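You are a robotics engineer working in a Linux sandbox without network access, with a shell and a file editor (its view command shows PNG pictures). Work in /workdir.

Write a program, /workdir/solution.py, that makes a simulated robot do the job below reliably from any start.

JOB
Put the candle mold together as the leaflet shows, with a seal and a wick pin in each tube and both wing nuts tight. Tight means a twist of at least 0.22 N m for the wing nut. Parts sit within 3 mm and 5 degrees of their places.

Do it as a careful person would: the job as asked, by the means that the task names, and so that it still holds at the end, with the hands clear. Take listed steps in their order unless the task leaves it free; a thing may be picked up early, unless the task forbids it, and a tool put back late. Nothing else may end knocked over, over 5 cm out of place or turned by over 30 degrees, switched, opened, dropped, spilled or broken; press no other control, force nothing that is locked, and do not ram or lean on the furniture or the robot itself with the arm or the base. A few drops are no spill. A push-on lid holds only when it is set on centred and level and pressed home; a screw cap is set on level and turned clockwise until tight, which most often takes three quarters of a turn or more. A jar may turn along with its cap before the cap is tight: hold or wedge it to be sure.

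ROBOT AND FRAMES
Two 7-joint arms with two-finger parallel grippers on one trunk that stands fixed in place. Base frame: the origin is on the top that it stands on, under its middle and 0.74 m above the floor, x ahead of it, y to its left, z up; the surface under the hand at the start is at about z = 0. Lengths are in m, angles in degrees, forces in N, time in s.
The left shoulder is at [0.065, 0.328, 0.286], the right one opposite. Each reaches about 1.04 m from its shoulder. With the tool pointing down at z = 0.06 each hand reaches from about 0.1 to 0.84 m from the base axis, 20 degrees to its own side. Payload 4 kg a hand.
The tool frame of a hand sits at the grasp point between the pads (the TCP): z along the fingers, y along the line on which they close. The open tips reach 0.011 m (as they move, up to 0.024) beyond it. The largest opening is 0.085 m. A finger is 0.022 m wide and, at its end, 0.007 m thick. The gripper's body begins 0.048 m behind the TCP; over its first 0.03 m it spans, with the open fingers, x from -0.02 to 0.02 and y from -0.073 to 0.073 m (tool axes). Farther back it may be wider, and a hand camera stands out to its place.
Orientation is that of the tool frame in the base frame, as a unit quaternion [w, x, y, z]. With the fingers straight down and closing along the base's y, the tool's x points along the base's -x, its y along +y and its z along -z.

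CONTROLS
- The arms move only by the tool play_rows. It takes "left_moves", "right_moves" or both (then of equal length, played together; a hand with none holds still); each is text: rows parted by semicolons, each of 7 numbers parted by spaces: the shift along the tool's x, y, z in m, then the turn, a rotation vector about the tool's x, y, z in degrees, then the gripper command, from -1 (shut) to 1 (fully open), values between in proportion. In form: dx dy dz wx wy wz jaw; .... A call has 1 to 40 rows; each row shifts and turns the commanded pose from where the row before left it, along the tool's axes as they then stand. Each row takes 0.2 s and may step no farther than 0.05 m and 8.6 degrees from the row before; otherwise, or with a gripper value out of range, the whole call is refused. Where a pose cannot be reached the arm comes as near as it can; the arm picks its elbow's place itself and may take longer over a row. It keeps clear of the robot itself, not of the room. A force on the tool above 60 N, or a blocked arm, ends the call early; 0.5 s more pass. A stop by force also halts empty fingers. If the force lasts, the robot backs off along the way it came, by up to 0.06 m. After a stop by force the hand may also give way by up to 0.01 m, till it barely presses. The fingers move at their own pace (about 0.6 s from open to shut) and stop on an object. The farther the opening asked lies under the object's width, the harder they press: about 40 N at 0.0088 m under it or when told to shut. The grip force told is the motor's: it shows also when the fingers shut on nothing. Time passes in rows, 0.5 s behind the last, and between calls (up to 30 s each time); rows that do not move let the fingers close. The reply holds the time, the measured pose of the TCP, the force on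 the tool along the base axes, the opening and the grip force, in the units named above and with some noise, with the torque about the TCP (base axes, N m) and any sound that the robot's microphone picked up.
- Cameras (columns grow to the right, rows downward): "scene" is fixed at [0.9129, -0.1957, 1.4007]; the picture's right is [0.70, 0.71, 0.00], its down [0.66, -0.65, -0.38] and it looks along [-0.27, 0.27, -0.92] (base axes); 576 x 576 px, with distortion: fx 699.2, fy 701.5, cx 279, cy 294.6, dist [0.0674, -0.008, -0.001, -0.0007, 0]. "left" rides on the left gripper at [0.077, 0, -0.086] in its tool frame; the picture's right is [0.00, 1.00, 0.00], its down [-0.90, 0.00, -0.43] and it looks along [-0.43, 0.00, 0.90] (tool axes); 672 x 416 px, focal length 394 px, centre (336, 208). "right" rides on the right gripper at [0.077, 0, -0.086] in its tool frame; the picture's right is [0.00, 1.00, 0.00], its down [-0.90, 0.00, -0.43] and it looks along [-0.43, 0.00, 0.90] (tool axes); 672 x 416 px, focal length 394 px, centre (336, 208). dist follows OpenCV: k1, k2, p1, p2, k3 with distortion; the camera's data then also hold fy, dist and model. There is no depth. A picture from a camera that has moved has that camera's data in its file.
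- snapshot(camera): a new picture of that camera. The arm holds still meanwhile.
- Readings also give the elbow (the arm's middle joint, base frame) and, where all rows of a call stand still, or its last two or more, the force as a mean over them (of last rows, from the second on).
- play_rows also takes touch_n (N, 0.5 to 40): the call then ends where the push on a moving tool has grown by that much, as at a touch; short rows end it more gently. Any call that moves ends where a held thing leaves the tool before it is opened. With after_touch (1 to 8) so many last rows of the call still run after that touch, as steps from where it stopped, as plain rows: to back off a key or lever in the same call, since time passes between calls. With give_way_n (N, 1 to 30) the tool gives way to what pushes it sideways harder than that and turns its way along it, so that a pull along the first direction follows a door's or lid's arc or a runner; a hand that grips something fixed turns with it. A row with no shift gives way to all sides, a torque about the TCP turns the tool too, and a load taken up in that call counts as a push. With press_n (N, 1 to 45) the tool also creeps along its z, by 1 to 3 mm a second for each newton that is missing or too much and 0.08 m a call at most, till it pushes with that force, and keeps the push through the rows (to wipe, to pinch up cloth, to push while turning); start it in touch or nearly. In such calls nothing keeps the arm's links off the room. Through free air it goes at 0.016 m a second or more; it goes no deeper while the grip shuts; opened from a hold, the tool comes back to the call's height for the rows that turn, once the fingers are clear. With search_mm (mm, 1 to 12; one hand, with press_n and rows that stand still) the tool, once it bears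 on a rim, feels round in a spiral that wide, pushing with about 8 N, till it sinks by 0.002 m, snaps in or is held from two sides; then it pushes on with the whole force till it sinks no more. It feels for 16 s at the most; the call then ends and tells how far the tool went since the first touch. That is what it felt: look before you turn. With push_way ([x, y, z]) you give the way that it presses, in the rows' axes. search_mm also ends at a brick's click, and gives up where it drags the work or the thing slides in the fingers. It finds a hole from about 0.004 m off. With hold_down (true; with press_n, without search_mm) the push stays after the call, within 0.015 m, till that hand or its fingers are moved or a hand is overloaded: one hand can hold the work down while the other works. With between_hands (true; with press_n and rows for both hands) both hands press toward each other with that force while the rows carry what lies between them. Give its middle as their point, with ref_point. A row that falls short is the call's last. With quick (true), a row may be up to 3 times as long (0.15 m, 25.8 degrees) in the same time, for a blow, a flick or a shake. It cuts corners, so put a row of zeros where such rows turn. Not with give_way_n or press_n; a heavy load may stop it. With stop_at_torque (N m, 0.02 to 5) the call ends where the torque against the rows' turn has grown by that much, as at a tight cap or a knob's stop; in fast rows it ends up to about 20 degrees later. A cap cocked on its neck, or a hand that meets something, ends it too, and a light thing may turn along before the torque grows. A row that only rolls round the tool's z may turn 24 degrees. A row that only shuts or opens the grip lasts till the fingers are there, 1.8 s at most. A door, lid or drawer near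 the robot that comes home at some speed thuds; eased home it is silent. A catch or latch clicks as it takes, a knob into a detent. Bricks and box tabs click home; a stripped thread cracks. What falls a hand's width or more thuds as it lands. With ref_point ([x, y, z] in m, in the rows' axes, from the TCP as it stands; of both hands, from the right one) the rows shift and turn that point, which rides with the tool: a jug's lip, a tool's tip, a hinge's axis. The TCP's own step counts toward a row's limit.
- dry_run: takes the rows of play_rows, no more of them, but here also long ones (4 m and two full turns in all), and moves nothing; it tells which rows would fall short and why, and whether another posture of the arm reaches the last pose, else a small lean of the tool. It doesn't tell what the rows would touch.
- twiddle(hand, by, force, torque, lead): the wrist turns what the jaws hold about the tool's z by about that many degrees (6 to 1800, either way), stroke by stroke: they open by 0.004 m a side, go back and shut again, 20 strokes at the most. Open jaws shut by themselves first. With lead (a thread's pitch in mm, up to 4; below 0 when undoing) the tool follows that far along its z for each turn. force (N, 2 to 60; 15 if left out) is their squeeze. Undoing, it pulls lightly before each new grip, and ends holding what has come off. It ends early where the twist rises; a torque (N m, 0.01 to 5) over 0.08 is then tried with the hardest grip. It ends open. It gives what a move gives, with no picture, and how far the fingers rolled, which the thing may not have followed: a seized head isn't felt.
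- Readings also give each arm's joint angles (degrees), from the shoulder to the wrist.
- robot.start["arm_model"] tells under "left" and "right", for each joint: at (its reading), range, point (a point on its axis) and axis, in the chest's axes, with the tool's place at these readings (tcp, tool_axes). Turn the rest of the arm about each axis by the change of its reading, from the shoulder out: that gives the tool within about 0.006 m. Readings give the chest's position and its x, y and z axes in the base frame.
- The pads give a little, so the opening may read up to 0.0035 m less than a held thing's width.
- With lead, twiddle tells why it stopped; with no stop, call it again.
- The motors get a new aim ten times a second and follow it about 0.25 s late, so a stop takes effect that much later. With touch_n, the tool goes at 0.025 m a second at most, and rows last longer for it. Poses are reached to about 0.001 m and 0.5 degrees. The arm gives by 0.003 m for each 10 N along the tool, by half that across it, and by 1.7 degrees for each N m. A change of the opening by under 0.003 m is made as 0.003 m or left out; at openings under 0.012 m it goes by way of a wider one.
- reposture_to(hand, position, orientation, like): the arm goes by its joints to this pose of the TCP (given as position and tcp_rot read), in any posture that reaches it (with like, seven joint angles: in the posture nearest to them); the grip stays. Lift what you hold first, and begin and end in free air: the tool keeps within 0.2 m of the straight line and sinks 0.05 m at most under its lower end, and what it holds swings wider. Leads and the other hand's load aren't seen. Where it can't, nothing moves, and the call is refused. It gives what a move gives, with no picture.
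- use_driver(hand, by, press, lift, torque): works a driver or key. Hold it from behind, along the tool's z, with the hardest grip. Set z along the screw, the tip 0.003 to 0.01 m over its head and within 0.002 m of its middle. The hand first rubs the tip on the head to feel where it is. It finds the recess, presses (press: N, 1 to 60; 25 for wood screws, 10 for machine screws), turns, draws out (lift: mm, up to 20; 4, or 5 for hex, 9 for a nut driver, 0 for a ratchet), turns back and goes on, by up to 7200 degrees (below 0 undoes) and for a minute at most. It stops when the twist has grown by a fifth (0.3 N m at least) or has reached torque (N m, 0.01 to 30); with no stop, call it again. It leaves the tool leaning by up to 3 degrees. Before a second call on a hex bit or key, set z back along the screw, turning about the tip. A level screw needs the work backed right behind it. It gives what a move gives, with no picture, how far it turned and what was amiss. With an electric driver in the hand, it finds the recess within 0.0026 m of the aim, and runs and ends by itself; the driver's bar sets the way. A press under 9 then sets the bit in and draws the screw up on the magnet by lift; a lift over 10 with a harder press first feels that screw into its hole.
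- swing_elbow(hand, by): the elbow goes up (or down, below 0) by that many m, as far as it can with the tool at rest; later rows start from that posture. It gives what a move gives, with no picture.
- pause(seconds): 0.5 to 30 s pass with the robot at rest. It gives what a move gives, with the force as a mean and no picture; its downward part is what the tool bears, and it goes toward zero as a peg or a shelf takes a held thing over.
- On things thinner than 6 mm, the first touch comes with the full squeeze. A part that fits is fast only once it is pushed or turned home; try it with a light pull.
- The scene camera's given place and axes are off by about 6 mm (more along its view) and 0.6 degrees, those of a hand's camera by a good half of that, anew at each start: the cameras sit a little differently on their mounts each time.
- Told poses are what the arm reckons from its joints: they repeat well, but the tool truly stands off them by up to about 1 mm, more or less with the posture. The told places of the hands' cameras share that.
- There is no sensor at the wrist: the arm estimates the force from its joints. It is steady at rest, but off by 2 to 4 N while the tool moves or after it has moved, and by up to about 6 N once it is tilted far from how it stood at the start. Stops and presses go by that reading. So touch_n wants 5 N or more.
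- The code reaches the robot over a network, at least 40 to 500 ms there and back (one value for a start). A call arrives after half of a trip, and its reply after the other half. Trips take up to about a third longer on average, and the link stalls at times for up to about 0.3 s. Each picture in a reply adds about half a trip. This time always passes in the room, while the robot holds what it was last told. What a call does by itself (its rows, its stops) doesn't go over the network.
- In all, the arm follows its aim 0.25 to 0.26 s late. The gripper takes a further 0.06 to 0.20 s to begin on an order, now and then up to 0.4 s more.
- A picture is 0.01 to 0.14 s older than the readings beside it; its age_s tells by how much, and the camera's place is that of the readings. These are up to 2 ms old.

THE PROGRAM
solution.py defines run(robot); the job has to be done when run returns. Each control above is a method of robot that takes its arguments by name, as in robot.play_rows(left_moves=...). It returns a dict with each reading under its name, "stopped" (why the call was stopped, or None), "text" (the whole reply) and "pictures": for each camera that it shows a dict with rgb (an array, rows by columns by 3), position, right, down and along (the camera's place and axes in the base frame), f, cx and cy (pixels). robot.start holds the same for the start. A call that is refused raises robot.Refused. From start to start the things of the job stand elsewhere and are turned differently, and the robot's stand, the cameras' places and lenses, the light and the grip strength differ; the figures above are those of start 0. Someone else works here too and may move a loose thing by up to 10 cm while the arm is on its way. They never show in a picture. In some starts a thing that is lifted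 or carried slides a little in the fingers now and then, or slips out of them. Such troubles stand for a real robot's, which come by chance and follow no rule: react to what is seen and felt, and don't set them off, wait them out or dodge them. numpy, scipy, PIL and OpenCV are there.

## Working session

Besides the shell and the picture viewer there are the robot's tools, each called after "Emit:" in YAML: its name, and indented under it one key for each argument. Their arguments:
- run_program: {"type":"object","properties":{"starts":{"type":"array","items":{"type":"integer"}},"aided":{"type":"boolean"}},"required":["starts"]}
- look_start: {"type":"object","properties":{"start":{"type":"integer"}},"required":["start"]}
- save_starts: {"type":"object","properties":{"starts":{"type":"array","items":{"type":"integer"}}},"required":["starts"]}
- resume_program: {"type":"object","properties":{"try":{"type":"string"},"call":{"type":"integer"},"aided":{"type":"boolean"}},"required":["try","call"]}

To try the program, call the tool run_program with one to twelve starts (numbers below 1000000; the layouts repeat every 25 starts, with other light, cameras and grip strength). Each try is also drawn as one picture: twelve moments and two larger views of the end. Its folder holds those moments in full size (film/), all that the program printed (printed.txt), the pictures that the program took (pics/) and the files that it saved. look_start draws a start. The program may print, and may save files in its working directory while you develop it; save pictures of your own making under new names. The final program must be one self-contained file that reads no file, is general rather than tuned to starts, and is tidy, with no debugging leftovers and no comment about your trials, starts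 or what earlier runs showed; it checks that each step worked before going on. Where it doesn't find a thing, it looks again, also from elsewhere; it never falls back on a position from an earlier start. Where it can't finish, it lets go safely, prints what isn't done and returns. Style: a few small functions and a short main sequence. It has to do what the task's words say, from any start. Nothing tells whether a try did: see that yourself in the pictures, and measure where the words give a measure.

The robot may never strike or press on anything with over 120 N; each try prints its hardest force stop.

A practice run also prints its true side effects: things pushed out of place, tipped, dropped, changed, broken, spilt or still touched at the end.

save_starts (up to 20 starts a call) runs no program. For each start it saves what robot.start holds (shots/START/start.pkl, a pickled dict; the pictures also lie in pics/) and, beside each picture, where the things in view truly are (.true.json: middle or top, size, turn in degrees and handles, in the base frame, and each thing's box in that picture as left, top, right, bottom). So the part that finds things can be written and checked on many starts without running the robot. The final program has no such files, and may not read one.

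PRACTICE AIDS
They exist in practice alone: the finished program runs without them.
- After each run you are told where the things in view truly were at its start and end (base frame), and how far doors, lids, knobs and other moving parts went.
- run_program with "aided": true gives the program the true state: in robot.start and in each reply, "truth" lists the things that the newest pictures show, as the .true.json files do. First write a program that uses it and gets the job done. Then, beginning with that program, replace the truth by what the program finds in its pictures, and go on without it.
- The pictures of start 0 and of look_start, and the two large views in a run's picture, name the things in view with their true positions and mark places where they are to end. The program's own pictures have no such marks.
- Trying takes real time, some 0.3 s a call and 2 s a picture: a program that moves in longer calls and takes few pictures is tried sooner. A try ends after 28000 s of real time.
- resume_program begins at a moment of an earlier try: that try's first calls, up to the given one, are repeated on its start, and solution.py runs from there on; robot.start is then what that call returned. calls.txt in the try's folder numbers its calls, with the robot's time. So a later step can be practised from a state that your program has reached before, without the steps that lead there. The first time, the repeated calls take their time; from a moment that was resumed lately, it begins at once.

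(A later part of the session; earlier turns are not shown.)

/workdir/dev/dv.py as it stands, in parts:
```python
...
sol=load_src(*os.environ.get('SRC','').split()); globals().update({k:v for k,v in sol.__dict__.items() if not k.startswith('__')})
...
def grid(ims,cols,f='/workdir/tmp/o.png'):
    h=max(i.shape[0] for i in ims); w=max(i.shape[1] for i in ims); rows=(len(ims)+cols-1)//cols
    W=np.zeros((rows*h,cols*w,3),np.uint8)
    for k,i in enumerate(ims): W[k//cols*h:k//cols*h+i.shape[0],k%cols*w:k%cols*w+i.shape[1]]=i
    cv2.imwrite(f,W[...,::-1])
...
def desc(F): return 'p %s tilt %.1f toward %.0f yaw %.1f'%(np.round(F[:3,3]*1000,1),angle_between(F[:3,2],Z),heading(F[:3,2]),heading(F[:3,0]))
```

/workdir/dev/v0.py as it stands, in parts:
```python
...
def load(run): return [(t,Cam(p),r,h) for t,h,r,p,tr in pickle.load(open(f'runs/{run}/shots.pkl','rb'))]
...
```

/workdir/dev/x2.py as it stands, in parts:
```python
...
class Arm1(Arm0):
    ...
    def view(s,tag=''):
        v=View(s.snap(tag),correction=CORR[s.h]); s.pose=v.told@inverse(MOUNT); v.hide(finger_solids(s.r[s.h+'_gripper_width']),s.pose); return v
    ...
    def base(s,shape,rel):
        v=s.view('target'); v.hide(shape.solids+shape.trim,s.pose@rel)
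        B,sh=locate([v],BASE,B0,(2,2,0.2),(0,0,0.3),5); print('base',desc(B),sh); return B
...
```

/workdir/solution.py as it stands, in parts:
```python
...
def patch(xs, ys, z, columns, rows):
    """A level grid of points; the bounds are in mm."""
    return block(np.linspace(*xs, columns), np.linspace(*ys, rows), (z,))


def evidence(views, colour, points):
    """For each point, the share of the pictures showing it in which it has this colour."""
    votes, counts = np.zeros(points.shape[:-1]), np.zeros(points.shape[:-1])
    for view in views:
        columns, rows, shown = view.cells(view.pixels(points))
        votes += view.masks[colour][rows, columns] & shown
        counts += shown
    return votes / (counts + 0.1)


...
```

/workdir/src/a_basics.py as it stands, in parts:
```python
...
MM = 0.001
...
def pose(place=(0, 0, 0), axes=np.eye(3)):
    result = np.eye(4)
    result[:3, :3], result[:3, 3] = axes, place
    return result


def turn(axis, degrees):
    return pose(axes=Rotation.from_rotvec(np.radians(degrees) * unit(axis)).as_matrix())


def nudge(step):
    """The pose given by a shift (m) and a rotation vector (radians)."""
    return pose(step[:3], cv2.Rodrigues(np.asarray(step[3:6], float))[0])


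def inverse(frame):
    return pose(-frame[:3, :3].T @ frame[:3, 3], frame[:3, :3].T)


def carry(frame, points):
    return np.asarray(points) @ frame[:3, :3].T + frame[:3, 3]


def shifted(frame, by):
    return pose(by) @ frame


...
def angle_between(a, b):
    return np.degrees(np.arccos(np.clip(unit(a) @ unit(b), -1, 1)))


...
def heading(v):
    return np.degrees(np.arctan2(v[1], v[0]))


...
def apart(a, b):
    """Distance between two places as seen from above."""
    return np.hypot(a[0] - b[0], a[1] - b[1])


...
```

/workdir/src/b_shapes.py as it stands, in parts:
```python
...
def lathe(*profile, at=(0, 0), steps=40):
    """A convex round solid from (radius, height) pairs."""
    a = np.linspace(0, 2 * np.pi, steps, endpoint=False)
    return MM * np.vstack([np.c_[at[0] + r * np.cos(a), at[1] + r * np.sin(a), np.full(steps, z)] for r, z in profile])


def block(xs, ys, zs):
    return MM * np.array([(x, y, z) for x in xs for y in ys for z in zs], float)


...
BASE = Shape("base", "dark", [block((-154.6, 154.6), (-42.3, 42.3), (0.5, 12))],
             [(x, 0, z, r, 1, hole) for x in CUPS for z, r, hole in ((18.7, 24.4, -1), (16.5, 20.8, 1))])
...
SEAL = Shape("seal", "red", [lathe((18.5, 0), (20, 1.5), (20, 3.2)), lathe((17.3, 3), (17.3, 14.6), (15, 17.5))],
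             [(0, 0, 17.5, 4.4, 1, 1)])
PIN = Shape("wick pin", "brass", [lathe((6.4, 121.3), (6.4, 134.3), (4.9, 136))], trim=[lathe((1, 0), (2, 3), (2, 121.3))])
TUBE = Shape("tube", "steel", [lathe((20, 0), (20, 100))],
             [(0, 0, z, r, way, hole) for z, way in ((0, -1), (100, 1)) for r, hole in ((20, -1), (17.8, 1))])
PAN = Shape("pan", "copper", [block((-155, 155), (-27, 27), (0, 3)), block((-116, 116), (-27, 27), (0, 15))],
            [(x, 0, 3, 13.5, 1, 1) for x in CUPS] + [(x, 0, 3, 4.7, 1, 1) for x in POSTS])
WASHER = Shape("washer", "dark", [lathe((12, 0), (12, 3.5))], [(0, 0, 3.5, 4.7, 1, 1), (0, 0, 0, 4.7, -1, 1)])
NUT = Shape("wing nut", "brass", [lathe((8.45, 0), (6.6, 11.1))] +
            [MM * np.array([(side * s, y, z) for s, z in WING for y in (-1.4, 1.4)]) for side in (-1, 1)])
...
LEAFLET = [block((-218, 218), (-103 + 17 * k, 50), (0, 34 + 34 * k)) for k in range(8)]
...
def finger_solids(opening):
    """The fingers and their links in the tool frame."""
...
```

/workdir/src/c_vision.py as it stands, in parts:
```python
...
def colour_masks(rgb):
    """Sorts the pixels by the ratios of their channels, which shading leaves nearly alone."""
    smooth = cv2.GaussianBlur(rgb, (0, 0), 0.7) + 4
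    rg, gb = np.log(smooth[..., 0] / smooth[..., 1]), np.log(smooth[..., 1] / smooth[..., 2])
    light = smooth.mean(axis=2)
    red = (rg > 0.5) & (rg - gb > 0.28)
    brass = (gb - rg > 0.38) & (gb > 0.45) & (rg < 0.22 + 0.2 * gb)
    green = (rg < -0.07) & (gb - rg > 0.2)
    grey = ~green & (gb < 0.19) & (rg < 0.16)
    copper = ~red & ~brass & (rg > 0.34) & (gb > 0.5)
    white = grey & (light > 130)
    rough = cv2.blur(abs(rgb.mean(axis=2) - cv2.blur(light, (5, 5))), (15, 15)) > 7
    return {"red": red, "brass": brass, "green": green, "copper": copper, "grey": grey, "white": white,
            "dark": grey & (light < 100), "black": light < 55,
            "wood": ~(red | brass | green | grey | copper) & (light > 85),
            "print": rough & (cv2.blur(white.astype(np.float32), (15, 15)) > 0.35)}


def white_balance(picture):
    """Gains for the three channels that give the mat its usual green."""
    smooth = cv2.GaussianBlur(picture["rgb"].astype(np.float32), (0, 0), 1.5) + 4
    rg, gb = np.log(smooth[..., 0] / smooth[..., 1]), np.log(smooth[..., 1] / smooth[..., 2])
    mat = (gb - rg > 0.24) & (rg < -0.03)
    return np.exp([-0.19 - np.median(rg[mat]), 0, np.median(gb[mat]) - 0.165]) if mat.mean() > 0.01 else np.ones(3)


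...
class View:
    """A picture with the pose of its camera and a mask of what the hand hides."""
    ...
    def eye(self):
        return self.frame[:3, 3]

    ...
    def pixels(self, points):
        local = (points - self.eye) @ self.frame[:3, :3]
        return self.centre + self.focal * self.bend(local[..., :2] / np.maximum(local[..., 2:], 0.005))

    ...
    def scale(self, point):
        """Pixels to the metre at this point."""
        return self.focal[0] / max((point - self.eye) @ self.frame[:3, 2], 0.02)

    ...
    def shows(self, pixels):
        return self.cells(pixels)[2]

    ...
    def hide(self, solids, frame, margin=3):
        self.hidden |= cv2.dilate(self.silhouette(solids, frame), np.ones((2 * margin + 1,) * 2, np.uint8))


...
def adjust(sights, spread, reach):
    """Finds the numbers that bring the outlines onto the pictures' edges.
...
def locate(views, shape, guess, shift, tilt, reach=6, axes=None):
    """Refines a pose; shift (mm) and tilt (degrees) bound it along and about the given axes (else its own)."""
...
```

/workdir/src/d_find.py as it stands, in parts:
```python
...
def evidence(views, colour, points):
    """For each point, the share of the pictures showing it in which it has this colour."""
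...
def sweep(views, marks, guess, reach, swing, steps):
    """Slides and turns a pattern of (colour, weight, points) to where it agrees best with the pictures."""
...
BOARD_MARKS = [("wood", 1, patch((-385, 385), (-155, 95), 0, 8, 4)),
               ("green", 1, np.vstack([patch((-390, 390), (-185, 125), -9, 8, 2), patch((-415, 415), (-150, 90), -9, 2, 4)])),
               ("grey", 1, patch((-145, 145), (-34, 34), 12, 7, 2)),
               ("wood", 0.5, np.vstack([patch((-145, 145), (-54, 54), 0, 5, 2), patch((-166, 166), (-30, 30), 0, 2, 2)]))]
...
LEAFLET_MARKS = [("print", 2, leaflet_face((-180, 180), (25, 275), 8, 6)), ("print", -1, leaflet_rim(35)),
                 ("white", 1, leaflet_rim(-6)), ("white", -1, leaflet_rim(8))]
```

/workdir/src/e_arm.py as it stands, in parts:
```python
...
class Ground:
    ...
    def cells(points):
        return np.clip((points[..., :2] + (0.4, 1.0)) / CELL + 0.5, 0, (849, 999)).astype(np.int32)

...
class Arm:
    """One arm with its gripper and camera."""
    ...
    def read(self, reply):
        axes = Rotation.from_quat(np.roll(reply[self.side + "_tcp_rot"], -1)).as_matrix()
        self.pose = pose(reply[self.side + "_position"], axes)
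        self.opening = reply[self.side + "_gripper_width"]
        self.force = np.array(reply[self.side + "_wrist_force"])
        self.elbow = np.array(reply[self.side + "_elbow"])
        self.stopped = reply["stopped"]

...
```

```bash
cd /workdir; cat >> dev/dv.py <<'E'
def readlog(run):
    from PIL import Image
    d=glob.glob(f'/workdir/runs/{run}')[0]; out=[]
    with open(d+'/log.pkl','rb') as f:
        while True:
            try: out.append(pickle.load(f))
            except Exception: break
    files=sorted(glob.glob(d+'/pics/*.png'),key=lambda f:int(os.path.basename(f).split('_')[0])); k=0
    first=[f for f in files if os.path.basename(f).startswith('000_')]; rest=[f for f in files if f not in first]
    for n,name,args,r in out:
        if not isinstance(r,dict): continue
        for cam,p in r['pictures'].items():
            if name=='start':
                f=d+f'/pics/000_{cam}.png'
                if not os.path.exists(f): continue
            else:
                while k<len(rest) and not rest[k].endswith(cam+'.png'): k+=1
                if k>=len(rest): continue
                f=rest[k]; k+=1
            p['rgb']=np.array(Image.open(f).convert('RGB')); p['file']=f
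    return out
def alltruth(log):
    T=[]
    for n,name,args,r in log:
        tr=r.get('truth') if isinstance(r,dict) else None
        for t in (tr['things'] if isinstance(tr,dict) else tr or []):
            if not any(u['name']==t['name'] and np.linalg.norm(np.subtract(u['centre'],t['centre']))<.004 for u in T): T.append(t)
    return T
SURVEYS=['017_start%d'%s for s in (0,2,4,5,6,7,9,10,13,15,16,23)]
def survey(run):
    import types
    log=readlog(run); S=types.SimpleNamespace(log=log,truth=alltruth(log),views={'left':[],'right':[],'scene':[]})
    st=log[0][3]; S.arms={h:sol.Arm(types.SimpleNamespace(start=st),h) for h in ('left','right')}
    for n,name,args,r in log:
        if name=='snapshot':
            h=args['camera']; p=r['pictures'][h]
            if h=='scene': v=View(p,white_balance(p))
            else:
                v=View(p,S.arms[h].tint); v.hide(finger_solids(r[h+'_gripper_width']),v.told@inverse(S.arms[h].mount))
            v.n=n; S.views[h].append(v)
    return S
E
cat > tmp/a.py <<'E'
import sys,time; sys.path.insert(0,'dev')
from dv import *
def calibrate(views,base,spread):
    def seen_by(view):
        return lambda n: view.told@inverse(nudge(n[:6]))@inverse(view.told)@base@nudge([*n[6:9],0,0,n[9]])
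    n,share=adjust([(v,BASE,seen_by(v)) for v in views],[.004]*3+[.006]*3+spread,12)
    return nudge(n[:6]),base@nudge([*n[6:9],0,0,n[9]]),share,n
for run in SURVEYS:
    S=survey(run); t=time.time()
    B,sc=sweep(S.views['scene'],BOARD_MARKS,pose([.5,.0,.009]),0.4,180,(25,25,37))
    V=S.views['left'][:5]
    B1,sc=sweep(V,BOARD_MARKS,B,0.04,4,(9,9,5))
    C,B2,sh,n=calibrate(V,B1,[.01,.01,.0005,.02])
    C2,B3,sh2,n2=calibrate(S.views['right'],B2,[.0005,.0005,.0003,.001])
    tb=[u for u in S.truth if u['name']=='candle mold base']
    print(run,desc(B2),[ (u['centre'][:2],u['yaw']) for u in tb],'%.2f %.2f %.2f'%(sc,sh,sh2),np.round(n*1000,1),np.round(n2[:6]*1000,1),'%.1fs'%(time.time()-t))
    if run==SURVEYS[0]: print(sorted({u['name'] for u in S.truth}))
E
python3 tmp/a.py
```

```text
Traceback (most recent call last):
  File "/workdir/tmp/a.py", line 9, in <module>
    S=survey(run); t=time.time()
  File "/workdir/dev/dv.py", line 88, in survey
    v=View(p,S.arms[h].tint); v.hide(finger_solids(r[h+'_gripper_width']),v.told@inverse(S.arms[h].mount))
                                                   ~^^^^^^^^^^^^^^^^^^^^
KeyError: 'right_gripper_width'
```

```bash
cd /workdir; python3 - <<'E'
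s=open('dev/dv.py').read()
s=s.replace("""    for n,name,args,r in log:
        if name=='snapshot':""","""    for n,name,args,r in log:
        if isinstance(r,dict) and 'left_position' in r: last=r
        if name=='snapshot':""").replace("finger_solids(r[h+'_gripper_width']),v.told@inverse(S","finger_solids(last[h+'_gripper_width']),v.told@inverse(S")
open('dev/dv.py','w').write(s)
E
python3 tmp/a.py
```

```text
017_start0 p [511.  192.2   8.4] tilt 0.0 toward 0 yaw 52.2 [] 2.32 0.91 0.91 [-0.9  0.6  3.5  1.1 -1.2  1.2 -9.1 -0.4 -0.6  7.4] [-4.7  0.8 -5.7 -3.9 -2.3  3.2] 0.7s
['fiber washer', 'mold tube', 'pouring pan', 'rubber seal', 'wick pin', 'wing nut']
017_start2 p [488.1  78.2   9.8] tilt 0.0 toward 0 yaw 34.4 [] 2.21 0.91 0.90 [-2.  -1.3  3.1  2.9 -0.3  2.6  3.4  1.4  0.8 -8.1] [-3.  -0.8  1.   0.1 -0.6  1.6] 0.6s
017_start4 p [486.1  81.5   8.6] tilt 0.0 toward 0 yaw 36.0 [] 2.36 0.93 0.92 [ -1.   -1.8  -9.    2.8  -3.8  -5.3   5.3  -0.3  -0.4 -17.2] [ 4.8  1.7 -9.5 -8.5  1.  -1.9] 0.6s
017_start5 p [471.3 123.1   8.6] tilt 0.0 toward 0 yaw 45.9 [] 2.36 0.90 0.89 [ 2.7  1.6  4.4  1.8 -2.8 -0.3 -2.2  0.2 -0.4 -6.5] [-1.5 -1.3  2.3  6.5 -1.8  1.2] 0.6s
017_start6 p [466.4 114.1   8.7] tilt 0.0 toward 0 yaw 39.0 [] 2.33 0.93 0.92 [ -0.2   2.5  11.2  -7.7   3.5  -1.    1.7  -0.6  -0.3 -15.6] [-1.3 -0.6 -4.1 -2.2  1.7 -1.7] 0.6s
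017_start7 p [431.4  68.6   9.2] tilt 0.0 toward 0 yaw 33.9 [([0.432, 0.069], 34.0)] 2.38 0.90 0.88 [-4.  -0.1 -4.  -2.1  7.2 -1.6  0.1  2.3  0.2 -6.7] [-1.9  0.6 -2.1 -4.1  2.  -3.8] 0.6s
017_start9 p [438.8  75.    9.8] tilt 0.0 toward 0 yaw 80.8 [] 2.30 0.91 0.91 [ 4.4  1.2  1.6  1.8 -2.3  7.1  3.4 -0.9  0.8 -5.3] [ 1.9  1.3  1.5  3.4 -2.6  6.7] 0.6s
017_start10 p [447.9  89.3   8.7] tilt 0.0 toward 0 yaw 53.4 [([0.448, 0.089], 53.0)] 2.20 0.93 0.88 [ 1.1  5.1 -3.3  1.6 -1.5  1.3 -1.2  2.8 -0.3 14.9] [ 0.   0.7 -6.9  0.5  6.7 -3. ] 0.6s
017_start13 p [470.9 163.8   9.1] tilt 0.0 toward 0 yaw 52.1 [] 2.32 0.92 0.89 [  1.1  -0.8  -1.4   2.3   2.8  -2.7   5.9  -0.5   0.1 -14.8] [ 1.5  2.  -1.1 -1.7 -0.9  1.3] 0.6s
017_start15 p [405.8  97.5   8.6] tilt 0.0 toward 0 yaw 44.1 [] 2.30 0.87 0.81 [-4.9  2.1 -2.  -2.1  6.  -3.5  1.7 -0.1 -0.4 23. ] [ 0.5 -1.3  2.4  2.1  0.3 -1.9] 0.6s
017_start16 p [447.7  67.9   9.1] tilt 0.0 toward 0 yaw 76.0 [] 2.39 0.90 0.91 [ 0.3  0.9 -0.2  3.8  6.8  1.9 -5.4  0.4  0.1  6.2] [-1.9  1.9  7.5  2.4  8.6  5.3] 0.6s
017_start23 p [494.5 104.1   8.6] tilt 0.0 toward 0 yaw 38.1 [] 2.17 0.93 0.89 [ 5.   3.   3.9  3.2  3.9  0.8 -4.   0.7 -0.4  1. ] [ 0.6 -1.6  7.2 -5.4 -7.4  3.2] 0.7s
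```

```bash
cd /workdir; cat >> dev/dv.py <<'E'
def calibrate0(views,base,spread):
    def seen_by(view):
        return lambda n: view.told@inverse(nudge(n[:6]))@inverse(view.told)@base@nudge([*n[6:9],0,0,n[9]])
    n,share=adjust([(v,BASE,seen_by(v)) for v in views],[.004]*3+[.006]*3+spread,12)
    for v in views: v.frame=v.told@nudge(n[:6])
    return nudge(n[:6]),base@nudge([*n[6:9],0,0,n[9]])
def prepared(run):
    S=survey(run); sv=S.views['scene']
    B,sc=sweep(sv,BOARD_MARKS,pose([.5,.0,.009]),0.4,180,(25,25,37))
    L,sl=sweep(sv,LEAFLET_MARKS,pose([*B[:2,3],0])@turn(Z,heading(sv[0].eye-B[:3,3])+90),0.45,110,(29,29,23))
    V=S.views['left'][:5]
    B1,sc=sweep(V,BOARD_MARKS,B,0.04,4,(9,9,5))
    C,S.B=calibrate0(V,B1,[.01,.01,.0005,.02]); S.L=S.B@inverse(B)@L
    for v in S.views['left']: v.frame=v.told@C; v.hide(LEAFLET,S.L)
    S.V=S.views['left']; return S
E
cat > tmp/a.py <<'E'
import sys,time; sys.path.insert(0,'dev')
from dv import *
ims=[]
for run in ['017_start4','017_start15','017_start23']:
    S=prepared(run)
    xs=np.arange(-.56,.56,.002); ys=np.arange(.26,-.33,-.002)
    def G(z): return carry(S.B,np.stack(np.broadcast_arrays(xs[None],ys[:,None],z-0.009),-1))
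    def med(z):
        P=G(z); L=[]
        for v in S.V:
            c,r,sh=v.cells(v.pixels(P)); L.append(np.where(sh[...,None],v.rgb[r,c],np.nan))
        return np.nan_to_num(np.nanmedian(L,0)).clip(0,255).astype(np.uint8),np.isfinite(np.array(L)[...,0]).sum(0)
    im,cnt=med(0.012); ims.append(im)
    ims.append((np.dstack([evidence(S.V,'red',G(.018)),evidence(S.V,'brass',G(.011)),evidence(S.V,'grey',G(.025))])*255).astype(np.uint8))
    ims.append((np.dstack([evidence(S.V,'dark',G(.105)),evidence(S.V,'brass',G(.138)),np.minimum(cnt/6,1)*0.6])*255).astype(np.uint8))
grid(ims,3)
E
python3 tmp/a.py 2>/dev/null
```

```text
(no output)
```

View /workdir/tmp/o.png

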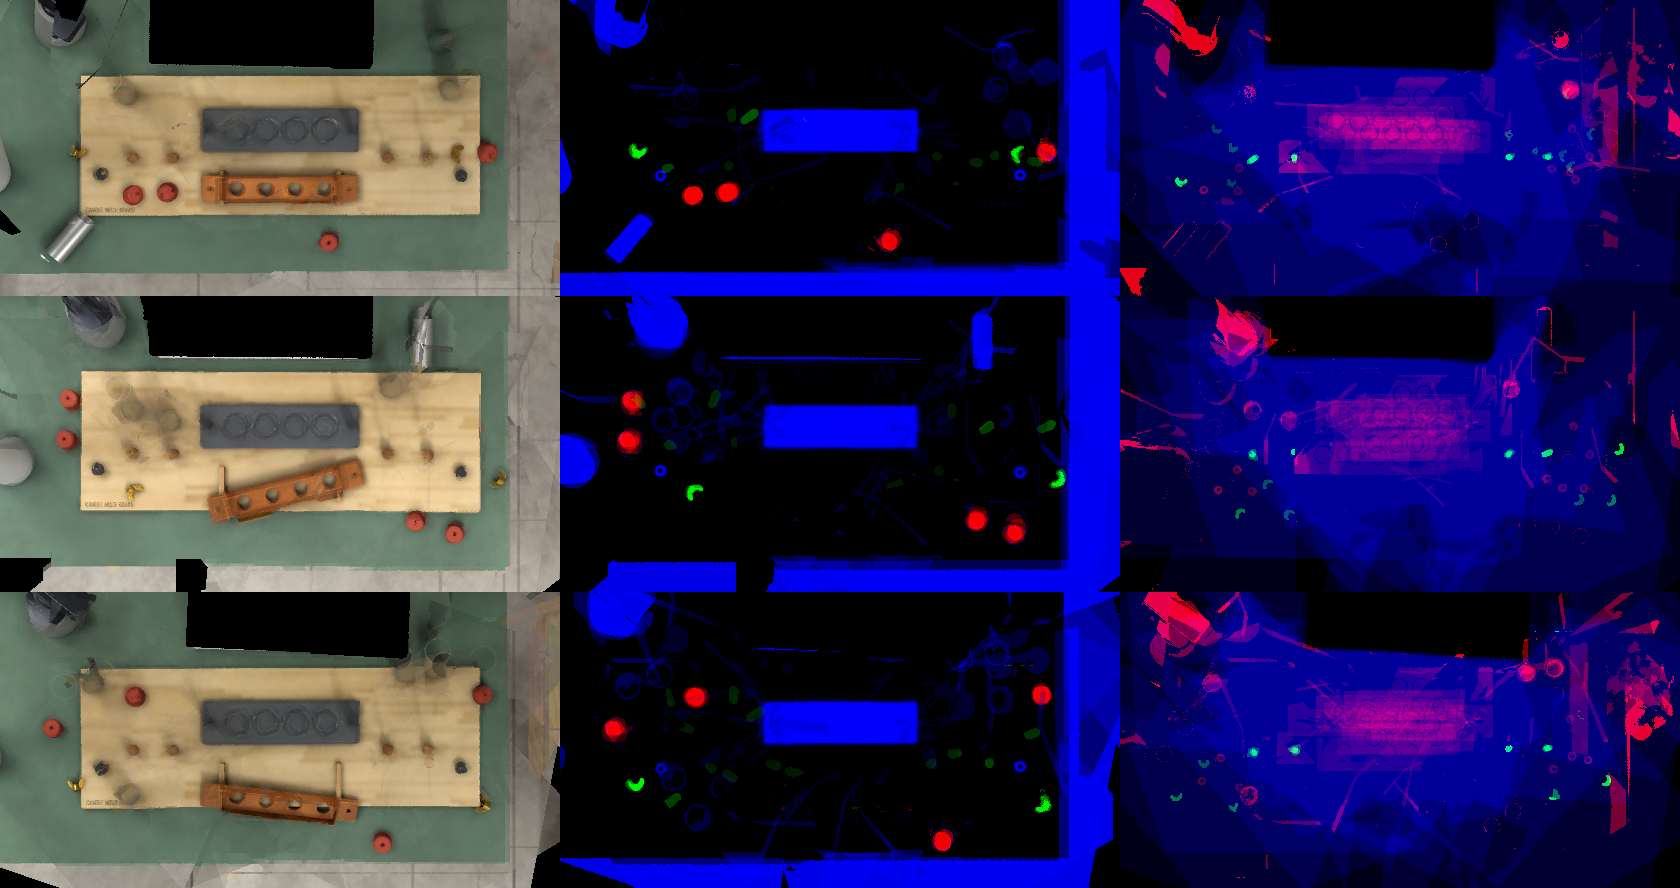

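```bash
cd /workdir; python3 - <<'E'
s=open('src/c_vision.py').read()
s=s.replace('''            "print": rough''','''            "ridge": (cv2.morphologyEx(light, cv2.MORPH_TOPHAT, np.ones((7, 7))) > 0.22 * light) & (gb < 0.3),
            "print": rough''')
open('src/c_vision.py','w').write(s)
E
cat > src/d_find.py <<'E'


# ---------------------------------------------------------------- finding things

def patch(xs, ys, z, columns, rows):
    """A level grid of points; the bounds are in mm."""
    return block(np.linspace(*xs, columns), np.linspace(*ys, rows), (z,))


def evidence(views, colour, points):
    """For each point, the share of the pictures showing it in which it has this colour."""
    votes, counts = np.zeros((2, *points.shape[:-1]), np.float32)
    for view in views:
        columns, rows, shown = view.cells(view.pixels(points))
        votes += view.masks[colour][rows, columns] & shown
        counts += shown
    return votes / (counts + 0.1 * min(len(views), 6))


def sweep(views, marks, centre, spans, cell, headings, floor=None):
    """Slides and turns a pattern of (colour, weight, points) about a centre; lists its best scores and poses."""
    pad = int(max(np.linalg.norm(points[:, :2], axis=1).max() for _, _, points in marks) / cell) + 1
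    xs, ys = (cell * np.arange(-int(span / cell) - pad, int(span / cell) + pad + 1) for span in spans)
    grid = carry(centre, np.stack(np.broadcast_arrays(xs[:, None], ys, 0.0), axis=-1))
    if floor:
        grid[..., 2] = floor(grid)
    layer = lru_cache(lambda colour, z: evidence(views, colour, grid + z * Z))
    scores = np.zeros((len(headings), len(xs) - 2 * pad, len(ys) - 2 * pad), np.float32)
    for score, degrees in zip(scores, headings):
        for colour, weight, points in marks:
            for x, y, z in carry(turn(Z, degrees), points):
                i, j = pad + round(x / cell), pad + round(y / cell)
                score += weight / len(points) * layer(colour, round(z, 3))[i:i + len(score), j:j + score.shape[1]]
    best = cv2.GaussianBlur(scores.max(axis=0), (0, 0), 0.8)
    peaks = np.argwhere((best == cv2.dilate(best, np.ones((11, 11)))) & (best > 0))
    return [(best[i, j], pose(grid[i + pad, j + pad], (centre @ turn(Z, headings[scores[:, i, j].argmax()]))[:3, :3]))
            for i, j in sorted(peaks, key=lambda peak: -best[tuple(peak)])[:12]]


def leaflet_face(xs, ups, columns, rows):
    return carry(pose([0, -0.0965, 0]) @ turn(X, 63), patch(xs, ups, 0, columns, rows))


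def leaflet_rim(outside):
    xs = (-210 - outside, 210 + outside)
    return np.vstack([leaflet_face(xs, (-outside, 297 + outside), 9, 2), leaflet_face(xs, (25, 275), 2, 6)])


BOARD_MARKS = [("wood", 1, patch((-392, 392), (-162, 102), 0, 8, 4)),
               ("green", 1, np.vstack([patch((-390, 390), (-182, 122), -9, 8, 2), patch((-412, 412), (-150, 90), -9, 2, 4)])),
               ("grey", 1, patch((-149, 149), (-37, 37), 12, 7, 2)),
               ("wood", 0.5, np.vstack([patch((-145, 145), (-52, 52), 0, 5, 2), patch((-164, 164), (-30, 30), 0, 2, 2)]))]
LEAFLET_MARKS = [("print", 2, leaflet_face((-180, 180), (25, 275), 8, 6)), ("print", -1, leaflet_rim(35)),
                 ("white", 1, leaflet_rim(-6)), ("white", -1, leaflet_rim(8))]


def resting(shape, tilt, lift=0.0):
    """The pose of a shape that rests, so tilted, with its middle over the origin."""
    frame = turn(X, tilt) @ pose(-shape.middle)
    return shifted(frame, Z * (lift * MM - carry(frame, shape.corners)[:, 2].min()))


def marks_of(shape, rest):
    """How a resting shape looks from above: its colour within its outline and not around it."""
    if shape is TUBE and rest[2, 2] > 0.9:
        return [("ridge", 1, lathe((19, 100), steps=24)), ("ridge", -0.5, lathe((13, 100), (25, 100), steps=12)),
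                ("dark", 0.3, lathe((12, 100), steps=8)), ("dark", -0.3, lathe((25, 100), steps=12))]
    corners = carry(rest, shape.corners) / MM
    hulls = [cv2.convexHull(np.float32(carry(rest, solid)[:, :2] / MM)) for solid in shape.solids + shape.trim]
    grid = block(*[np.arange(corners[:, k].min() - 7, corners[:, k].max() + 7, 2) for k in (0, 1)],
                 (carry(rest, shape.solids[0])[:, 2].mean() / MM,))
    depth = np.array([max(cv2.pointPolygonTest(hull, point[:2] / MM, True) for hull in hulls) for point in grid])
    colour = "grey" if shape is TUBE else shape.colour
    inside, around = np.random.default_rng(0).permutation(grid[depth > 1]), grid[(depth < -3) & (depth > -6.5)]
    return [(colour, 1, inside[:80]), (colour, -1, np.random.default_rng(0).permutation(around)[:80])]


RESTS = {SEAL: ((0, 0), (180, 0), (100, 0)), PIN: ((0, 0), (88, 0)), TUBE: ((0, 0), (90, 0)),
         PAN: ((0, 8.5),), WASHER: ((0, 10.5), (0, 0)), NUT: ((98, 0), (0, 0), (180, 0))}


def best_views(views, point, count=4):
    showing = [view for view in views if view.shows(view.pixels(point))]
    return sorted(showing, key=lambda view: -view.scale(point))[:count]


def sightings(views, shape, centre, spans, floor):
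    """Lists (share, pose) for all that looks like this shape around a centre."""
    found = []
    for tilt, lift in RESTS[shape]:
        rest = resting(shape, tilt, lift)
        round_one = tilt in (0, 180) and shape not in (PAN, NUT)
        headings = [0] if round_one else np.arange(0, 360, 3 if shape is PAN else 12)
        for score, place in sweep(views, marks_of(shape, rest), centre, spans, 2.5 * MM, headings, floor):
            if score > 0.2:
                guess = place @ rest
                near = best_views(views, carry(guess, shape.solids[0].mean(axis=0)), 5)
                frame, share = locate(near, shape, guess, (4, 4, 2), (8, 8, 8), 8, axes=np.eye(4))
                found.append((share, frame, score, tilt, lift, len(near)))
    return sorted(found, key=lambda item: -item[0])
E
python3 - <<'E'
s=open('/workdir/dev/dv.py').read()
a=s.index("def prepared(run)")
s=s[:a]+'''def prepared(run):
    S=survey(run); sv=S.views['scene']
    sc,B=sweep(sv,BOARD_MARKS,pose([.5,.0,.009]),(.4,.5),.008,np.arange(0,360,3))[0]
    sl,L=sweep(sv,LEAFLET_MARKS,pose([*B[:2,3],0])@turn(Z,heading(sv[0].eye-B[:3,3])+90),(.45,.45),.007,np.arange(-110,111,3))[0]
    V=S.views['left'][:5]
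    sc,B1=sweep(V,BOARD_MARKS,B,(.05,.05),.004,np.arange(-6,7))[0]
    C,S.B=calibrate0(V,B1,[.01,.01,.0005,.02]); S.L=S.B@inverse(B)@L; S.B0=B; S.B1=B1
    for v in S.views['left']: v.frame=v.told@C; v.hide(LEAFLET,S.L)
    S.V=S.views['left']
    def floor(P):
        q=carry(inverse(S.B),P); return np.where((abs(q[...,0])<.4)&(abs(q[...,1]+.03)<.14),S.B[2,3],S.B[2,3]-.009)
    S.floor=floor
    return S
NAMES={SEAL:'rubber seal',PIN:'wick pin',TUBE:'mold tube',PAN:'pouring pan',WASHER:'fiber washer',NUT:'wing nut'}
'''
open('/workdir/dev/dv.py','w').write(s)
E
cat > tmp/a.py <<'E'
import sys,time; sys.path.insert(0,'dev')
from dv import *
for run in sys.argv[1:] or SURVEYS:
    t=time.time(); S=prepared(run); print(run,desc(inverse(S.B)@S.B0),desc(inverse(S.B)@S.B1),desc(inverse(S.B)@S.L),'%.1fs'%(time.time()-t))
    for sh in NAMES:
        t=time.time(); F=sightings(S.V,sh,S.B@pose([0,-.04,0]),(.54,.28),S.floor); print(' ',sh.name,'%.1fs'%(time.time()-t))
        for share,f,score,tilt,lift,n in F:
            c=carry(f,sh.middle); u=min([u for u in S.truth if u['name']==NAMES[sh]],key=lambda u:np.linalg.norm(c-u['centre']))
            print('    sh %.2f sc %.2f rest %d/%d n %d'%(share,score,tilt,lift,n),np.round(carry(inverse(S.B),c)*1000),'err',np.round((c-u['centre'])*1000,1),'tilt %.0f/%d'%(angle_between(f[:3,2],Z),u['tilt']))
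E
python3 tmp/a.py 017_start23
```

```text
017_start23 p [-14.6  11.4   0.4] tilt 0.0 toward 0 yaw 0.9 p [1.5 3.6 0.4] tilt 0.0 toward 0 yaw -0.1 p [ 37.4 244.8  -9. ] tilt 0.0 toward 0 yaw -4.0 1.2s
  seal 0.7s
    sh 0.98 sc 0.67 rest 0/0 n 2 [ 205. -242.    1.] err [-1.3  0.2  0.4] tilt 1/0
    sh 0.91 sc 0.70 rest 0/0 n 4 [-456.  -12.   -1.] err [-0.2  1.3 -1.2] tilt 1/0
    sh 0.87 sc 0.71 rest 0/0 n 5 [-291.   51.    9.] err [ 0.3  0.6 -0.6] tilt 1/0
    sh 0.80 sc 0.65 rest 180/0 n 2 [ 204. -240.   -3.] err [-2.7  1.3 -3.2] tilt 174/0
    sh 0.72 sc 0.65 rest 0/0 n 4 [405.  55.   5.] err [ 0.8 -0.5 -2.6] tilt 23/26
    sh 0.68 sc 0.56 rest 180/0 n 5 [-292.   51.    3.] err [-0.4 -0.1 -6.5] tilt 171/0
    sh 0.67 sc 0.61 rest 180/0 n 4 [403.  55.  -1.] err [-0.5 -2.1 -8.9] tilt 178/26
    sh 0.57 sc 0.61 rest 180/0 n 4 [-455.  -12.   -4.] err [ 0.7  2.  -4.5] tilt 175/0
    sh 0.54 sc 0.56 rest 100/0 n 2 [ 204. -236.    6.] err [-5.2  4.1  6. ] tilt 110/0
    sh 0.35 sc 0.56 rest 100/0 n 4 [-452.  -12.    4.] err [2.8 3.5 3.8] tilt 105/0
    sh 0.32 sc 0.50 rest 100/0 n 5 [-291.   50.   14.] err [ 0.7 -0.2  4.6] tilt 104/0
    sh 0.25 sc 0.47 rest 100/0 n 3 [404.  55.  10.] err [ 0.3 -1.1  2.5] tilt 96/26
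  wick pin 0.5s
    sh 0.87 sc 0.63 rest 0/0 n 3 [297. -53.  68.] err [ 2.2  1.  -0.1] tilt 3/1
    sh 0.84 sc 0.52 rest 0/0 n 1 [216. -53.  68.] err [-0.8 -0.4 -0.5] tilt 1/1
    sh 0.75 sc 0.62 rest 0/0 n 4 [-295.  -57.   68.] err [-0.9  0.9 -0.4] tilt 2/1
    sh 0.73 sc 0.57 rest 0/0 n 5 [-210.  -56.   68.] err [ 2.5  1.2 -0. ] tilt 1/1
    sh 0.52 sc 0.25 rest 88/0 n 2 [ 458. -153.   -1.] err [190.   21.2 -69.2] tilt 90/1
    sh 0.52 sc 0.38 rest 0/0 n 1 [ 415. -117.   59.] err [133.9  23.3  -9.1] tilt 3/1
    sh 0.46 sc 0.35 rest 0/0 n 1 [ 307. -156.   69.] err [ 73.8 -74.2   0.2] tilt 8/1
    sh 0.41 sc 0.26 rest 88/0 n 3 [ 361. -199.   -3.] err [142.2 -74.3 -71.1] tilt 89/1
    sh 0.35 sc 0.28 rest 88/0 n 3 [-444. -162.   -1.] err [ -53.8 -173.8  -69.8] tilt 91/1
    sh 0.29 sc 0.23 rest 88/0 n 3 [-421.  -65.   -6.] err [-95.1 -82.8 -74.1] tilt 88/1
    sh 0.28 sc 0.24 rest 88/0 n 2 [ 397. -112.   -8.] err [116.8  15.7 -76.4] tilt 86/1
    sh 0.26 sc 0.29 rest 88/0 n 3 [-366.  -91.    6.] err [-36.7 -69.5 -62.2] tilt 90/1
    sh 0.25 sc 0.27 rest 88/0 n 3 [-369. -156.    2.] err [   1.7 -122.4  -66.3] tilt 87/1
    sh 0.12 sc 0.24 rest 0/0 n 2 [-452. -152.   59.] err [ -66.5 -170.4   -9.2] tilt 2/1
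  tube 0.8s
    sh 0.82 sc 0.30 rest 0/0 n 4 [250. 100.  49.] err [-0.1  0.1 -1.4] tilt 0/0
    sh 0.81 sc 0.26 rest 0/0 n 4 [307. 109.  49.] err [ 0.3 -0.6 -1.5] tilt 0/0
    sh 0.80 sc 0.38 rest 0/0 n 3 [-303. -146.   50.] err [ 0.1  0.4 -0.4] tilt 0/0
    sh 0.73 sc 0.34 rest 0/0 n 4 [-377.   78.   49.] err [ 0.2  0.6 -1.1] tilt 0/0
    sh 0.59 sc 0.42 rest 90/0 n 1 [-468. -300.   12.] err [ -34.4 -222.4  -38.1] tilt 99/0
    sh 0.21 sc 0.37 rest 90/0 n 5 [-104.   25.   19.] err [ 51.1 257.1 -31.2] tilt 90/0
    sh 0.17 sc 0.40 rest 90/0 n 5 [-135.   -9.   17.] err [ 47.9 212.2 -33.1] tilt 91/0
    sh 0.16 sc 0.36 rest 90/0 n 5 [103. -24.  18.] err [ -39.6 -188.7  -32.7] tilt 85/0
    sh 0.16 sc 0.31 rest 90/0 n 5 [60. 25. 18.] err [-103.6 -176.5  -32.8] tilt 94/0
    sh 0.15 sc 0.40 rest 90/0 n 5 [105.  23.  17.] err [ -67.1 -150.6  -33.6] tilt 90/0
    sh 0.15 sc 0.32 rest 90/0 n 4 [472. 143.   9.] err [108.4 128.4 -41.8] tilt 92/0
    sh 0.13 sc 0.40 rest 90/0 n 5 [-104.  -27.   20.] err [ 82.8 216.8 -30.5] tilt 92/0
    sh 0.13 sc 0.44 rest 90/0 n 5 [133.   9.  18.] err [ -36.5 -144.2  -32.1] tilt 92/0
    sh 0.09 sc 0.31 rest 90/0 n 5 [-70. -28.  20.] err [110.7 237.2 -30.8] tilt 90/0
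    sh 0.07 sc 0.35 rest 90/0 n 3 [-444.  191.   10.] err [-122.6   48.4  -40.8] tilt 90/0
    sh 0.03 sc 0.31 rest 90/0 n 2 [-404. -322.   11.] err [  29.5 -200.   -39.3] tilt 92/0
  pan 1.5s
    sh 0.69 sc 0.54 rest 0/8 n 5 [  -1. -161.   13.] err [-0.5  0.1 -0.6] tilt 17/17
    sh 0.57 sc 0.39 rest 0/8 n 5 [  57. -168.   12.] err [49.  29.9 -1.8] tilt 17/17
    sh 0.23 sc 0.42 rest 0/8 n 5 [  92. -172.    8.] err [79.2 48.5 -5.1] tilt 19/17
    sh 0.21 sc 0.37 rest 0/8 n 5 [ -68. -153.   18.] err [-58.5 -34.9   4.4] tilt 8/17
    sh 0.17 sc 0.34 rest 0/8 n 5 [-125. -144.   17.] err [-109.   -62.9    3.2] tilt 7/17
    sh 0.14 sc 0.33 rest 0/8 n 5 [ -98. -148.   15.] err [-85.  -50.1   1.7] tilt 0/17
    sh 0.10 sc 0.28 rest 0/8 n 5 [-154. -143.   17.] err [-132.4  -80.9    3.6] tilt 8/17
    sh 0.10 sc 0.27 rest 0/8 n 5 [-192. -141.   17.] err [-163.3 -101.9    3.1] tilt 5/17
    sh 0.09 sc 0.22 rest 0/8 n 5 [  -3. -207.    5.] err [ 26.1 -37.4  -8. ] tilt 2/17
    sh 0.06 sc 0.21 rest 0/8 n 4 [ -62. -215.    7.] err [-15.6 -80.7  -6.3] tilt 1/17
    sh 0.06 sc 0.21 rest 0/8 n 5 [  -5. -112.   17.] err [-33.8  35.7   3.3] tilt 5/17
    sh 0.06 sc 0.22 rest 0/8 n 5 [-118. -205.    9.] err [ -65.6 -107.1   -4.7] tilt 2/17
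  washer 0.7s
    sh 0.87 sc 0.51 rest 0/10 n 4 [360. -89.  12.] err [-0.3 -0.5 -0.8] tilt 3/0
    sh 0.67 sc 0.35 rest 0/10 n 4 [-359.  -92.   12.] err [ 0.7  0.3 -0.6] tilt 1/0
    sh 0.55 sc 0.39 rest 0/0 n 4 [361. -90.   7.] err [ 0.7 -1.1 -5.2] tilt 4/0
    sh 0.23 sc 0.39 rest 0/10 n 5 [-144.  -32.   10.] err [133.3 180.3  -2.4] tilt 3/0
    sh 0.20 sc 0.37 rest 0/10 n 5 [143.  32.  11.] err [-245.6  -39.3   -1.8] tilt 2/0
    sh 0.19 sc 0.40 rest 0/10 n 5 [-145.   31.   12.] err [ 93.5 228.8  -0.7] tilt 3/0
    sh 0.18 sc 0.31 rest 0/0 n 5 [145.  34.   5.] err [-245.2  -37.1   -7.5] tilt 6/0
    sh 0.18 sc 0.33 rest 0/0 n 5 [-145.  -32.    5.] err [132.1 179.   -7.3] tilt 5/0
    sh 0.17 sc 0.34 rest 0/10 n 5 [144. -31.  10.] err [-206.2  -88.5   -2.4] tilt 1/0
    sh 0.15 sc 0.30 rest 0/10 n 5 [ -9. -31.  12.] err [238.9 264.2  -0.4] tilt 8/0
    sh 0.14 sc 0.30 rest 0/10 n 5 [106.  32.  12.] err [-274.2  -62.4    0. ] tilt 11/0
    sh 0.14 sc 0.32 rest 0/10 n 1 [ 530. -244.    3.] err [229.  -17.2  -9.2] tilt 1/0
    sh 0.13 sc 0.31 rest 0/10 n 5 [-110.   31.   12.] err [120.5 250.7  -0.4] tilt 8/0
    sh 0.13 sc 0.29 rest 0/0 n 5 [145. -32.   6.] err [-204.7  -88.6   -6.4] tilt 5/0
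    sh 0.13 sc 0.30 rest 0/10 n 5 [49. 32. 11.] err [-319.4  -97.6   -1.3] tilt 6/0
    sh 0.12 sc 0.32 rest 0/0 n 5 [-144.   32.    4.] err [ 93.6 230.1  -8.9] tilt 3/0
    sh 0.12 sc 0.31 rest 0/0 n 3 [-436.  190.   -7.] err [-233.7  174.5  -19.8] tilt 3/0
    sh 0.09 sc 0.26 rest 0/0 n 5 [ -0. -34.   3.] err [247.  267.3  -9.4] tilt 6/0
    sh 0.09 sc 0.32 rest 0/0 n 1 [ 540. -250.   -7.] err [240.4 -16.6 -19.7] tilt 1/0
    sh 0.09 sc 0.27 rest 0/0 n 5 [-2. 32.  3.] err [204.8 317.8  -9.7] tilt 5/0
    sh 0.08 sc 0.26 rest 0/0 n 5 [-112.   35.    3.] err [116.7 251.8  -9.7] tilt 1/0
    sh 0.07 sc 0.30 rest 0/10 n 3 [-434.  184.    3.] err [-228.4  171.4   -9.1] tilt 1/0
    sh 0.06 sc 0.26 rest 0/0 n 4 [-472.  185.   -8.] err [-259.2  148.2  -20.3] tilt 1/0
    sh 0.05 sc 0.33 rest 0/0 n 3 [466.  36.  -8.] err [  5.3 163.1 -19.9] tilt 1/0
  wing nut 0.7s
    sh 0.82 sc 0.58 rest 98/0 n 2 [ 407. -165.   -2.] err [-0.4 -0.2 -0. ] tilt 96/98
    sh 0.80 sc 0.69 rest 98/0 n 3 [-409. -124.   -1.] err [0.6 0.7 0.1] tilt 92/91
    sh 0.45 sc 0.54 rest 180/0 n 2 [ 407. -167.   -0.] err [ 0.8 -2.4  1.3] tilt 176/98
    sh 0.34 sc 0.54 rest 0/0 n 2 [ 407. -172.    2.] err [ 4.4 -5.9  3.7] tilt 2/98
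    sh 0.28 sc 0.61 rest 0/0 n 3 [-405. -128.    2.] err [5.6 0.4 3. ] tilt 6/91
    sh 0.22 sc 0.58 rest 180/0 n 3 [-406. -129.    2.] err [ 5.8 -1.4  2.3] tilt 177/91
    sh 0.13 sc 0.21 rest 180/0 n 4 [297. -77.  11.] err [-141.3    1.2   12.8] tilt 173/98
    sh 0.11 sc 0.21 rest 0/0 n 4 [298. -82.  11.] err [-137.8   -2.4   13. ] tilt 8/98
```

```bash
cd /workdir; cat > tmp/a.py <<'E'
import sys,time; sys.path.insert(0,'dev')
from dv import *
COUNT={SEAL:4,PIN:4,TUBE:4,PAN:1,WASHER:2,NUT:2}
from multiprocessing import Pool
def one(run):
    S=prepared(run); out=[run+' L '+desc(inverse(S.B)@S.L)]
    for v in S.V: v.hide(BASE.solids,S.B)
    for sh in NAMES:
        F=sightings(S.V,sh,S.B@pose([0,-.04,0]),(.54,.28),S.floor); acc=[]; txt=''
        for share,f,score,tilt,lift,n in F:
            c=carry(f,sh.middle)
            if any(apart(c,a)<(0.2 if sh is PAN else 0.03) for a in acc): continue
            acc.append(c)
            u=min([u for u in S.truth if u['name']==NAMES[sh]],key=lambda u:np.linalg.norm(c-u['centre']))
            e=np.linalg.norm(c-u['centre'])*1000; dt=angle_between(f[:3,2],Z)-u['tilt']
            if e>8 and share<0.45: continue
            txt+=' %s%.2f/%.2f/%d'%('FALSE' if e>8 else '',share,score,n)+(' e%.0f'%e if 2.5<e<8 else '')+(' t%.0f(%d)'%(dt,u['tilt']) if e<8 and abs(dt)>4 else '')
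        out.append('   %-8s'%sh.name+txt)
    return '\n'.join(out)
with Pool(2) as p:
    for t in p.map(one,sys.argv[1:] or SURVEYS): print(t)
E
OMP_NUM_THREADS=1 python3 tmp/a.py
```

```text
017_start0 L p [-19.5 236.9  -9. ] tilt 0.0 toward 0 yaw 1.1
   seal     0.97/0.76/5 0.97/0.72/4 0.93/0.61/5 0.75/0.64/3 t-13(19)
   wick pin 0.92/0.46/1 0.89/0.60/2 0.87/0.49/1 e7 t6(1) 0.77/0.55/2
   tube     1.00/0.26/1 e3 0.92/0.43/3 0.90/0.34/5 0.87/0.37/4
   pan      0.88/0.68/5
   washer   0.83/0.49/3 0.78/0.45/5 t7(0)
   wing nut 0.91/0.69/2 FALSE0.81/0.73/5
017_start2 L p [-86.1 237.8  -9. ] tilt 0.0 toward 0 yaw -0.5
   seal     0.99/0.72/5 0.99/0.76/5 0.96/0.68/2 0.89/0.71/5
   wick pin 0.97/0.65/4 0.86/0.60/3 0.79/0.57/2 e6 FALSE0.55/0.26/2 0.30/0.36/1 e7
   tube     0.90/0.39/2 0.89/0.33/4 0.82/0.39/4 0.77/0.25/5
   pan      0.86/0.64/5
   washer   0.90/0.49/3 0.89/0.56/5
   wing nut 0.82/0.80/5 FALSE0.73/0.64/2
017_start4 L p [-35.8 228.1  -9. ] tilt 0.0 toward 0 yaw -3.0
   seal     0.98/0.76/4 0.97/0.76/5 0.96/0.69/2 0.86/0.59/5
   wick pin 0.97/0.64/3 0.96/0.59/2 e5 0.94/0.62/2 0.80/0.60/2 FALSE0.45/0.28/5
   tube     0.90/0.65/3 0.85/0.44/4 0.72/0.48/2
   pan      0.84/0.69/5
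   washer   0.86/0.58/5 0.80/0.54/4 t4(0)
   wing nut FALSE0.78/0.62/5 0.73/0.77/5
017_start5 L p [  3.5 236.8  -9. ] tilt 0.0 toward 0 yaw -0.8
   seal     0.98/0.71/4 0.98/0.75/5 0.98/0.74/5 0.79/0.53/4
   wick pin 0.99/0.49/1 0.95/0.63/2 0.89/0.59/2 0.89/0.57/2 FALSE0.46/0.21/4
   tube     0.83/0.30/2 0.82/0.21/3 0.79/0.36/4 0.71/0.63/4
   pan      0.87/0.69/5
   washer   0.82/0.56/4 0.79/0.47/3
   wing nut 0.82/0.64/5 0.73/0.65/4
017_start6 L p [ 26.2 239.6  -9. ] tilt 0.0 toward 0 yaw 2.6
   seal     0.96/0.75/5 0.92/0.78/5 0.86/0.73/5 0.85/0.73/5
   wick pin 0.93/0.56/2 0.83/0.62/3 e3 0.83/0.52/4 0.73/0.47/2 e5
   tube     0.86/0.32/5 0.81/0.34/4 0.72/0.50/4 0.47/0.61/2 e5
   pan      0.87/0.70/5
   washer   0.86/0.54/4 0.75/0.52/5
   wing nut FALSE0.78/0.67/5 0.67/0.58/4
017_start7 L p [-36.4 235.   -9. ] tilt 0.0 toward 0 yaw 0.2
   seal     0.99/0.68/4 0.99/0.67/5 0.97/0.69/4 0.95/0.69/5
   wick pin 0.89/0.67/4 0.88/0.63/3 0.87/0.54/4 0.86/0.66/4 FALSE0.63/0.28/3 FALSE0.51/0.27/3 FALSE0.48/0.23/2 FALSE0.46/0.25/2
   tube     0.85/0.52/4 0.82/0.40/5 0.78/0.25/5 0.73/0.32/3
   pan      0.81/0.71/5
   washer   0.82/0.56/5 0.75/0.48/4
   wing nut 0.86/0.69/3 0.77/0.56/2
017_start9 L p [ 19.3 238.1  -9. ] tilt 0.0 toward 0 yaw 0.3
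   seal     0.74/0.57/4 0.72/0.65/5 0.71/0.66/2 0.59/0.65/5
   wick pin 0.91/0.56/2 e4 t5(1) 0.86/0.59/2 e3 0.84/0.57/2 e3 FALSE0.52/0.41/1
   tube     0.84/0.45/2 0.71/0.22/3 0.62/0.56/5 0.62/0.37/4
   pan      0.74/0.67/5
   washer   0.61/0.53/5 0.55/0.50/4 t5(0)
   wing nut 0.66/0.72/4 t-5(114) FALSE0.47/0.59/5
017_start10 L p [ -1.  250.9  -9. ] tilt 0.0 toward 0 yaw 1.4
   seal     0.96/0.65/4 0.95/0.62/3 0.85/0.63/4 0.72/0.54/3
   wick pin FALSE0.92/0.55/2 0.88/0.64/3 e4 0.81/0.51/2 e5 0.70/0.51/2 e8 t5(1) FALSE0.51/0.40/1
   tube     0.85/0.35/5 0.80/0.30/3 0.76/0.37/4 0.65/0.47/3
   pan      0.70/0.67/5
   washer   0.76/0.54/5 t5(0) 0.75/0.50/5
   wing nut 0.80/0.73/5 0.77/0.70/4
017_start13 L p [ 38.4 253.9  -9. ] tilt 0.0 toward 0 yaw -2.1
   seal     0.99/0.69/5 0.99/0.73/5 0.99/0.69/5 0.94/0.56/3
   wick pin 0.99/0.56/2 0.92/0.60/2 0.83/0.65/4 0.71/0.42/1 e3 FALSE0.54/0.26/3 FALSE0.45/0.30/4
   tube     0.87/0.34/5 0.84/0.32/2 0.79/0.36/5 0.79/0.26/5
   pan      0.87/0.71/5
   washer   0.89/0.55/4 0.86/0.55/4
   wing nut 0.80/0.73/4 FALSE0.74/0.61/5
017_start15 L p [-24.8 238.1  -9. ] tilt 0.0 toward 0 yaw -1.8
   seal     0.84/0.71/4 0.72/0.66/3 e7 t156(15) 0.70/0.64/5 0.70/0.58/3 e7 t174(0)
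   wick pin 0.97/0.44/1 e5 FALSE0.94/0.41/1 0.73/0.64/4 e6 t6(1) 0.66/0.53/3 e4 FALSE0.47/0.30/3
   tube     0.58/0.33/5 0.55/0.58/1 e6 t-6(90) 0.54/0.30/5 0.51/0.28/4
   pan      0.86/0.55/5
   washer   0.72/0.53/3 t5(0) 0.52/0.52/5 t4(0)
   wing nut 0.72/0.72/3 t-10(114) FALSE0.62/0.71/3
017_start16 L p [-28.9 229.1  -9. ] tilt 0.0 toward 0 yaw -2.9
   seal     0.99/0.70/4 0.97/0.74/5 0.95/0.70/4 0.84/0.67/5
   wick pin 0.90/0.62/2 0.90/0.69/4 0.89/0.59/2 0.87/0.59/3 FALSE0.46/0.29/3
   tube     0.85/0.48/3 0.83/0.22/3 0.80/0.49/5 0.73/0.49/5
   pan      0.85/0.65/5
   washer   0.84/0.52/4 0.84/0.49/5
   wing nut FALSE0.88/0.69/5 0.87/0.74/3
017_start23 L p [ 37.4 244.8  -9. ] tilt 0.0 toward 0 yaw -4.0
   seal     0.98/0.67/2 0.91/0.70/4 0.87/0.71/5 0.72/0.65/4 e3
   wick pin 0.87/0.63/3 0.84/0.52/1 0.76/0.59/4 0.73/0.57/5 e3 FALSE0.52/0.25/2 FALSE0.52/0.38/1 FALSE0.46/0.35/1
   tube     0.82/0.30/4 0.81/0.26/4 0.80/0.38/3 0.73/0.34/4 FALSE0.59/0.42/1
   pan      0.69/0.54/5
   washer   0.87/0.51/4 0.67/0.35/4
   wing nut 0.82/0.58/2 0.80/0.69/3
```

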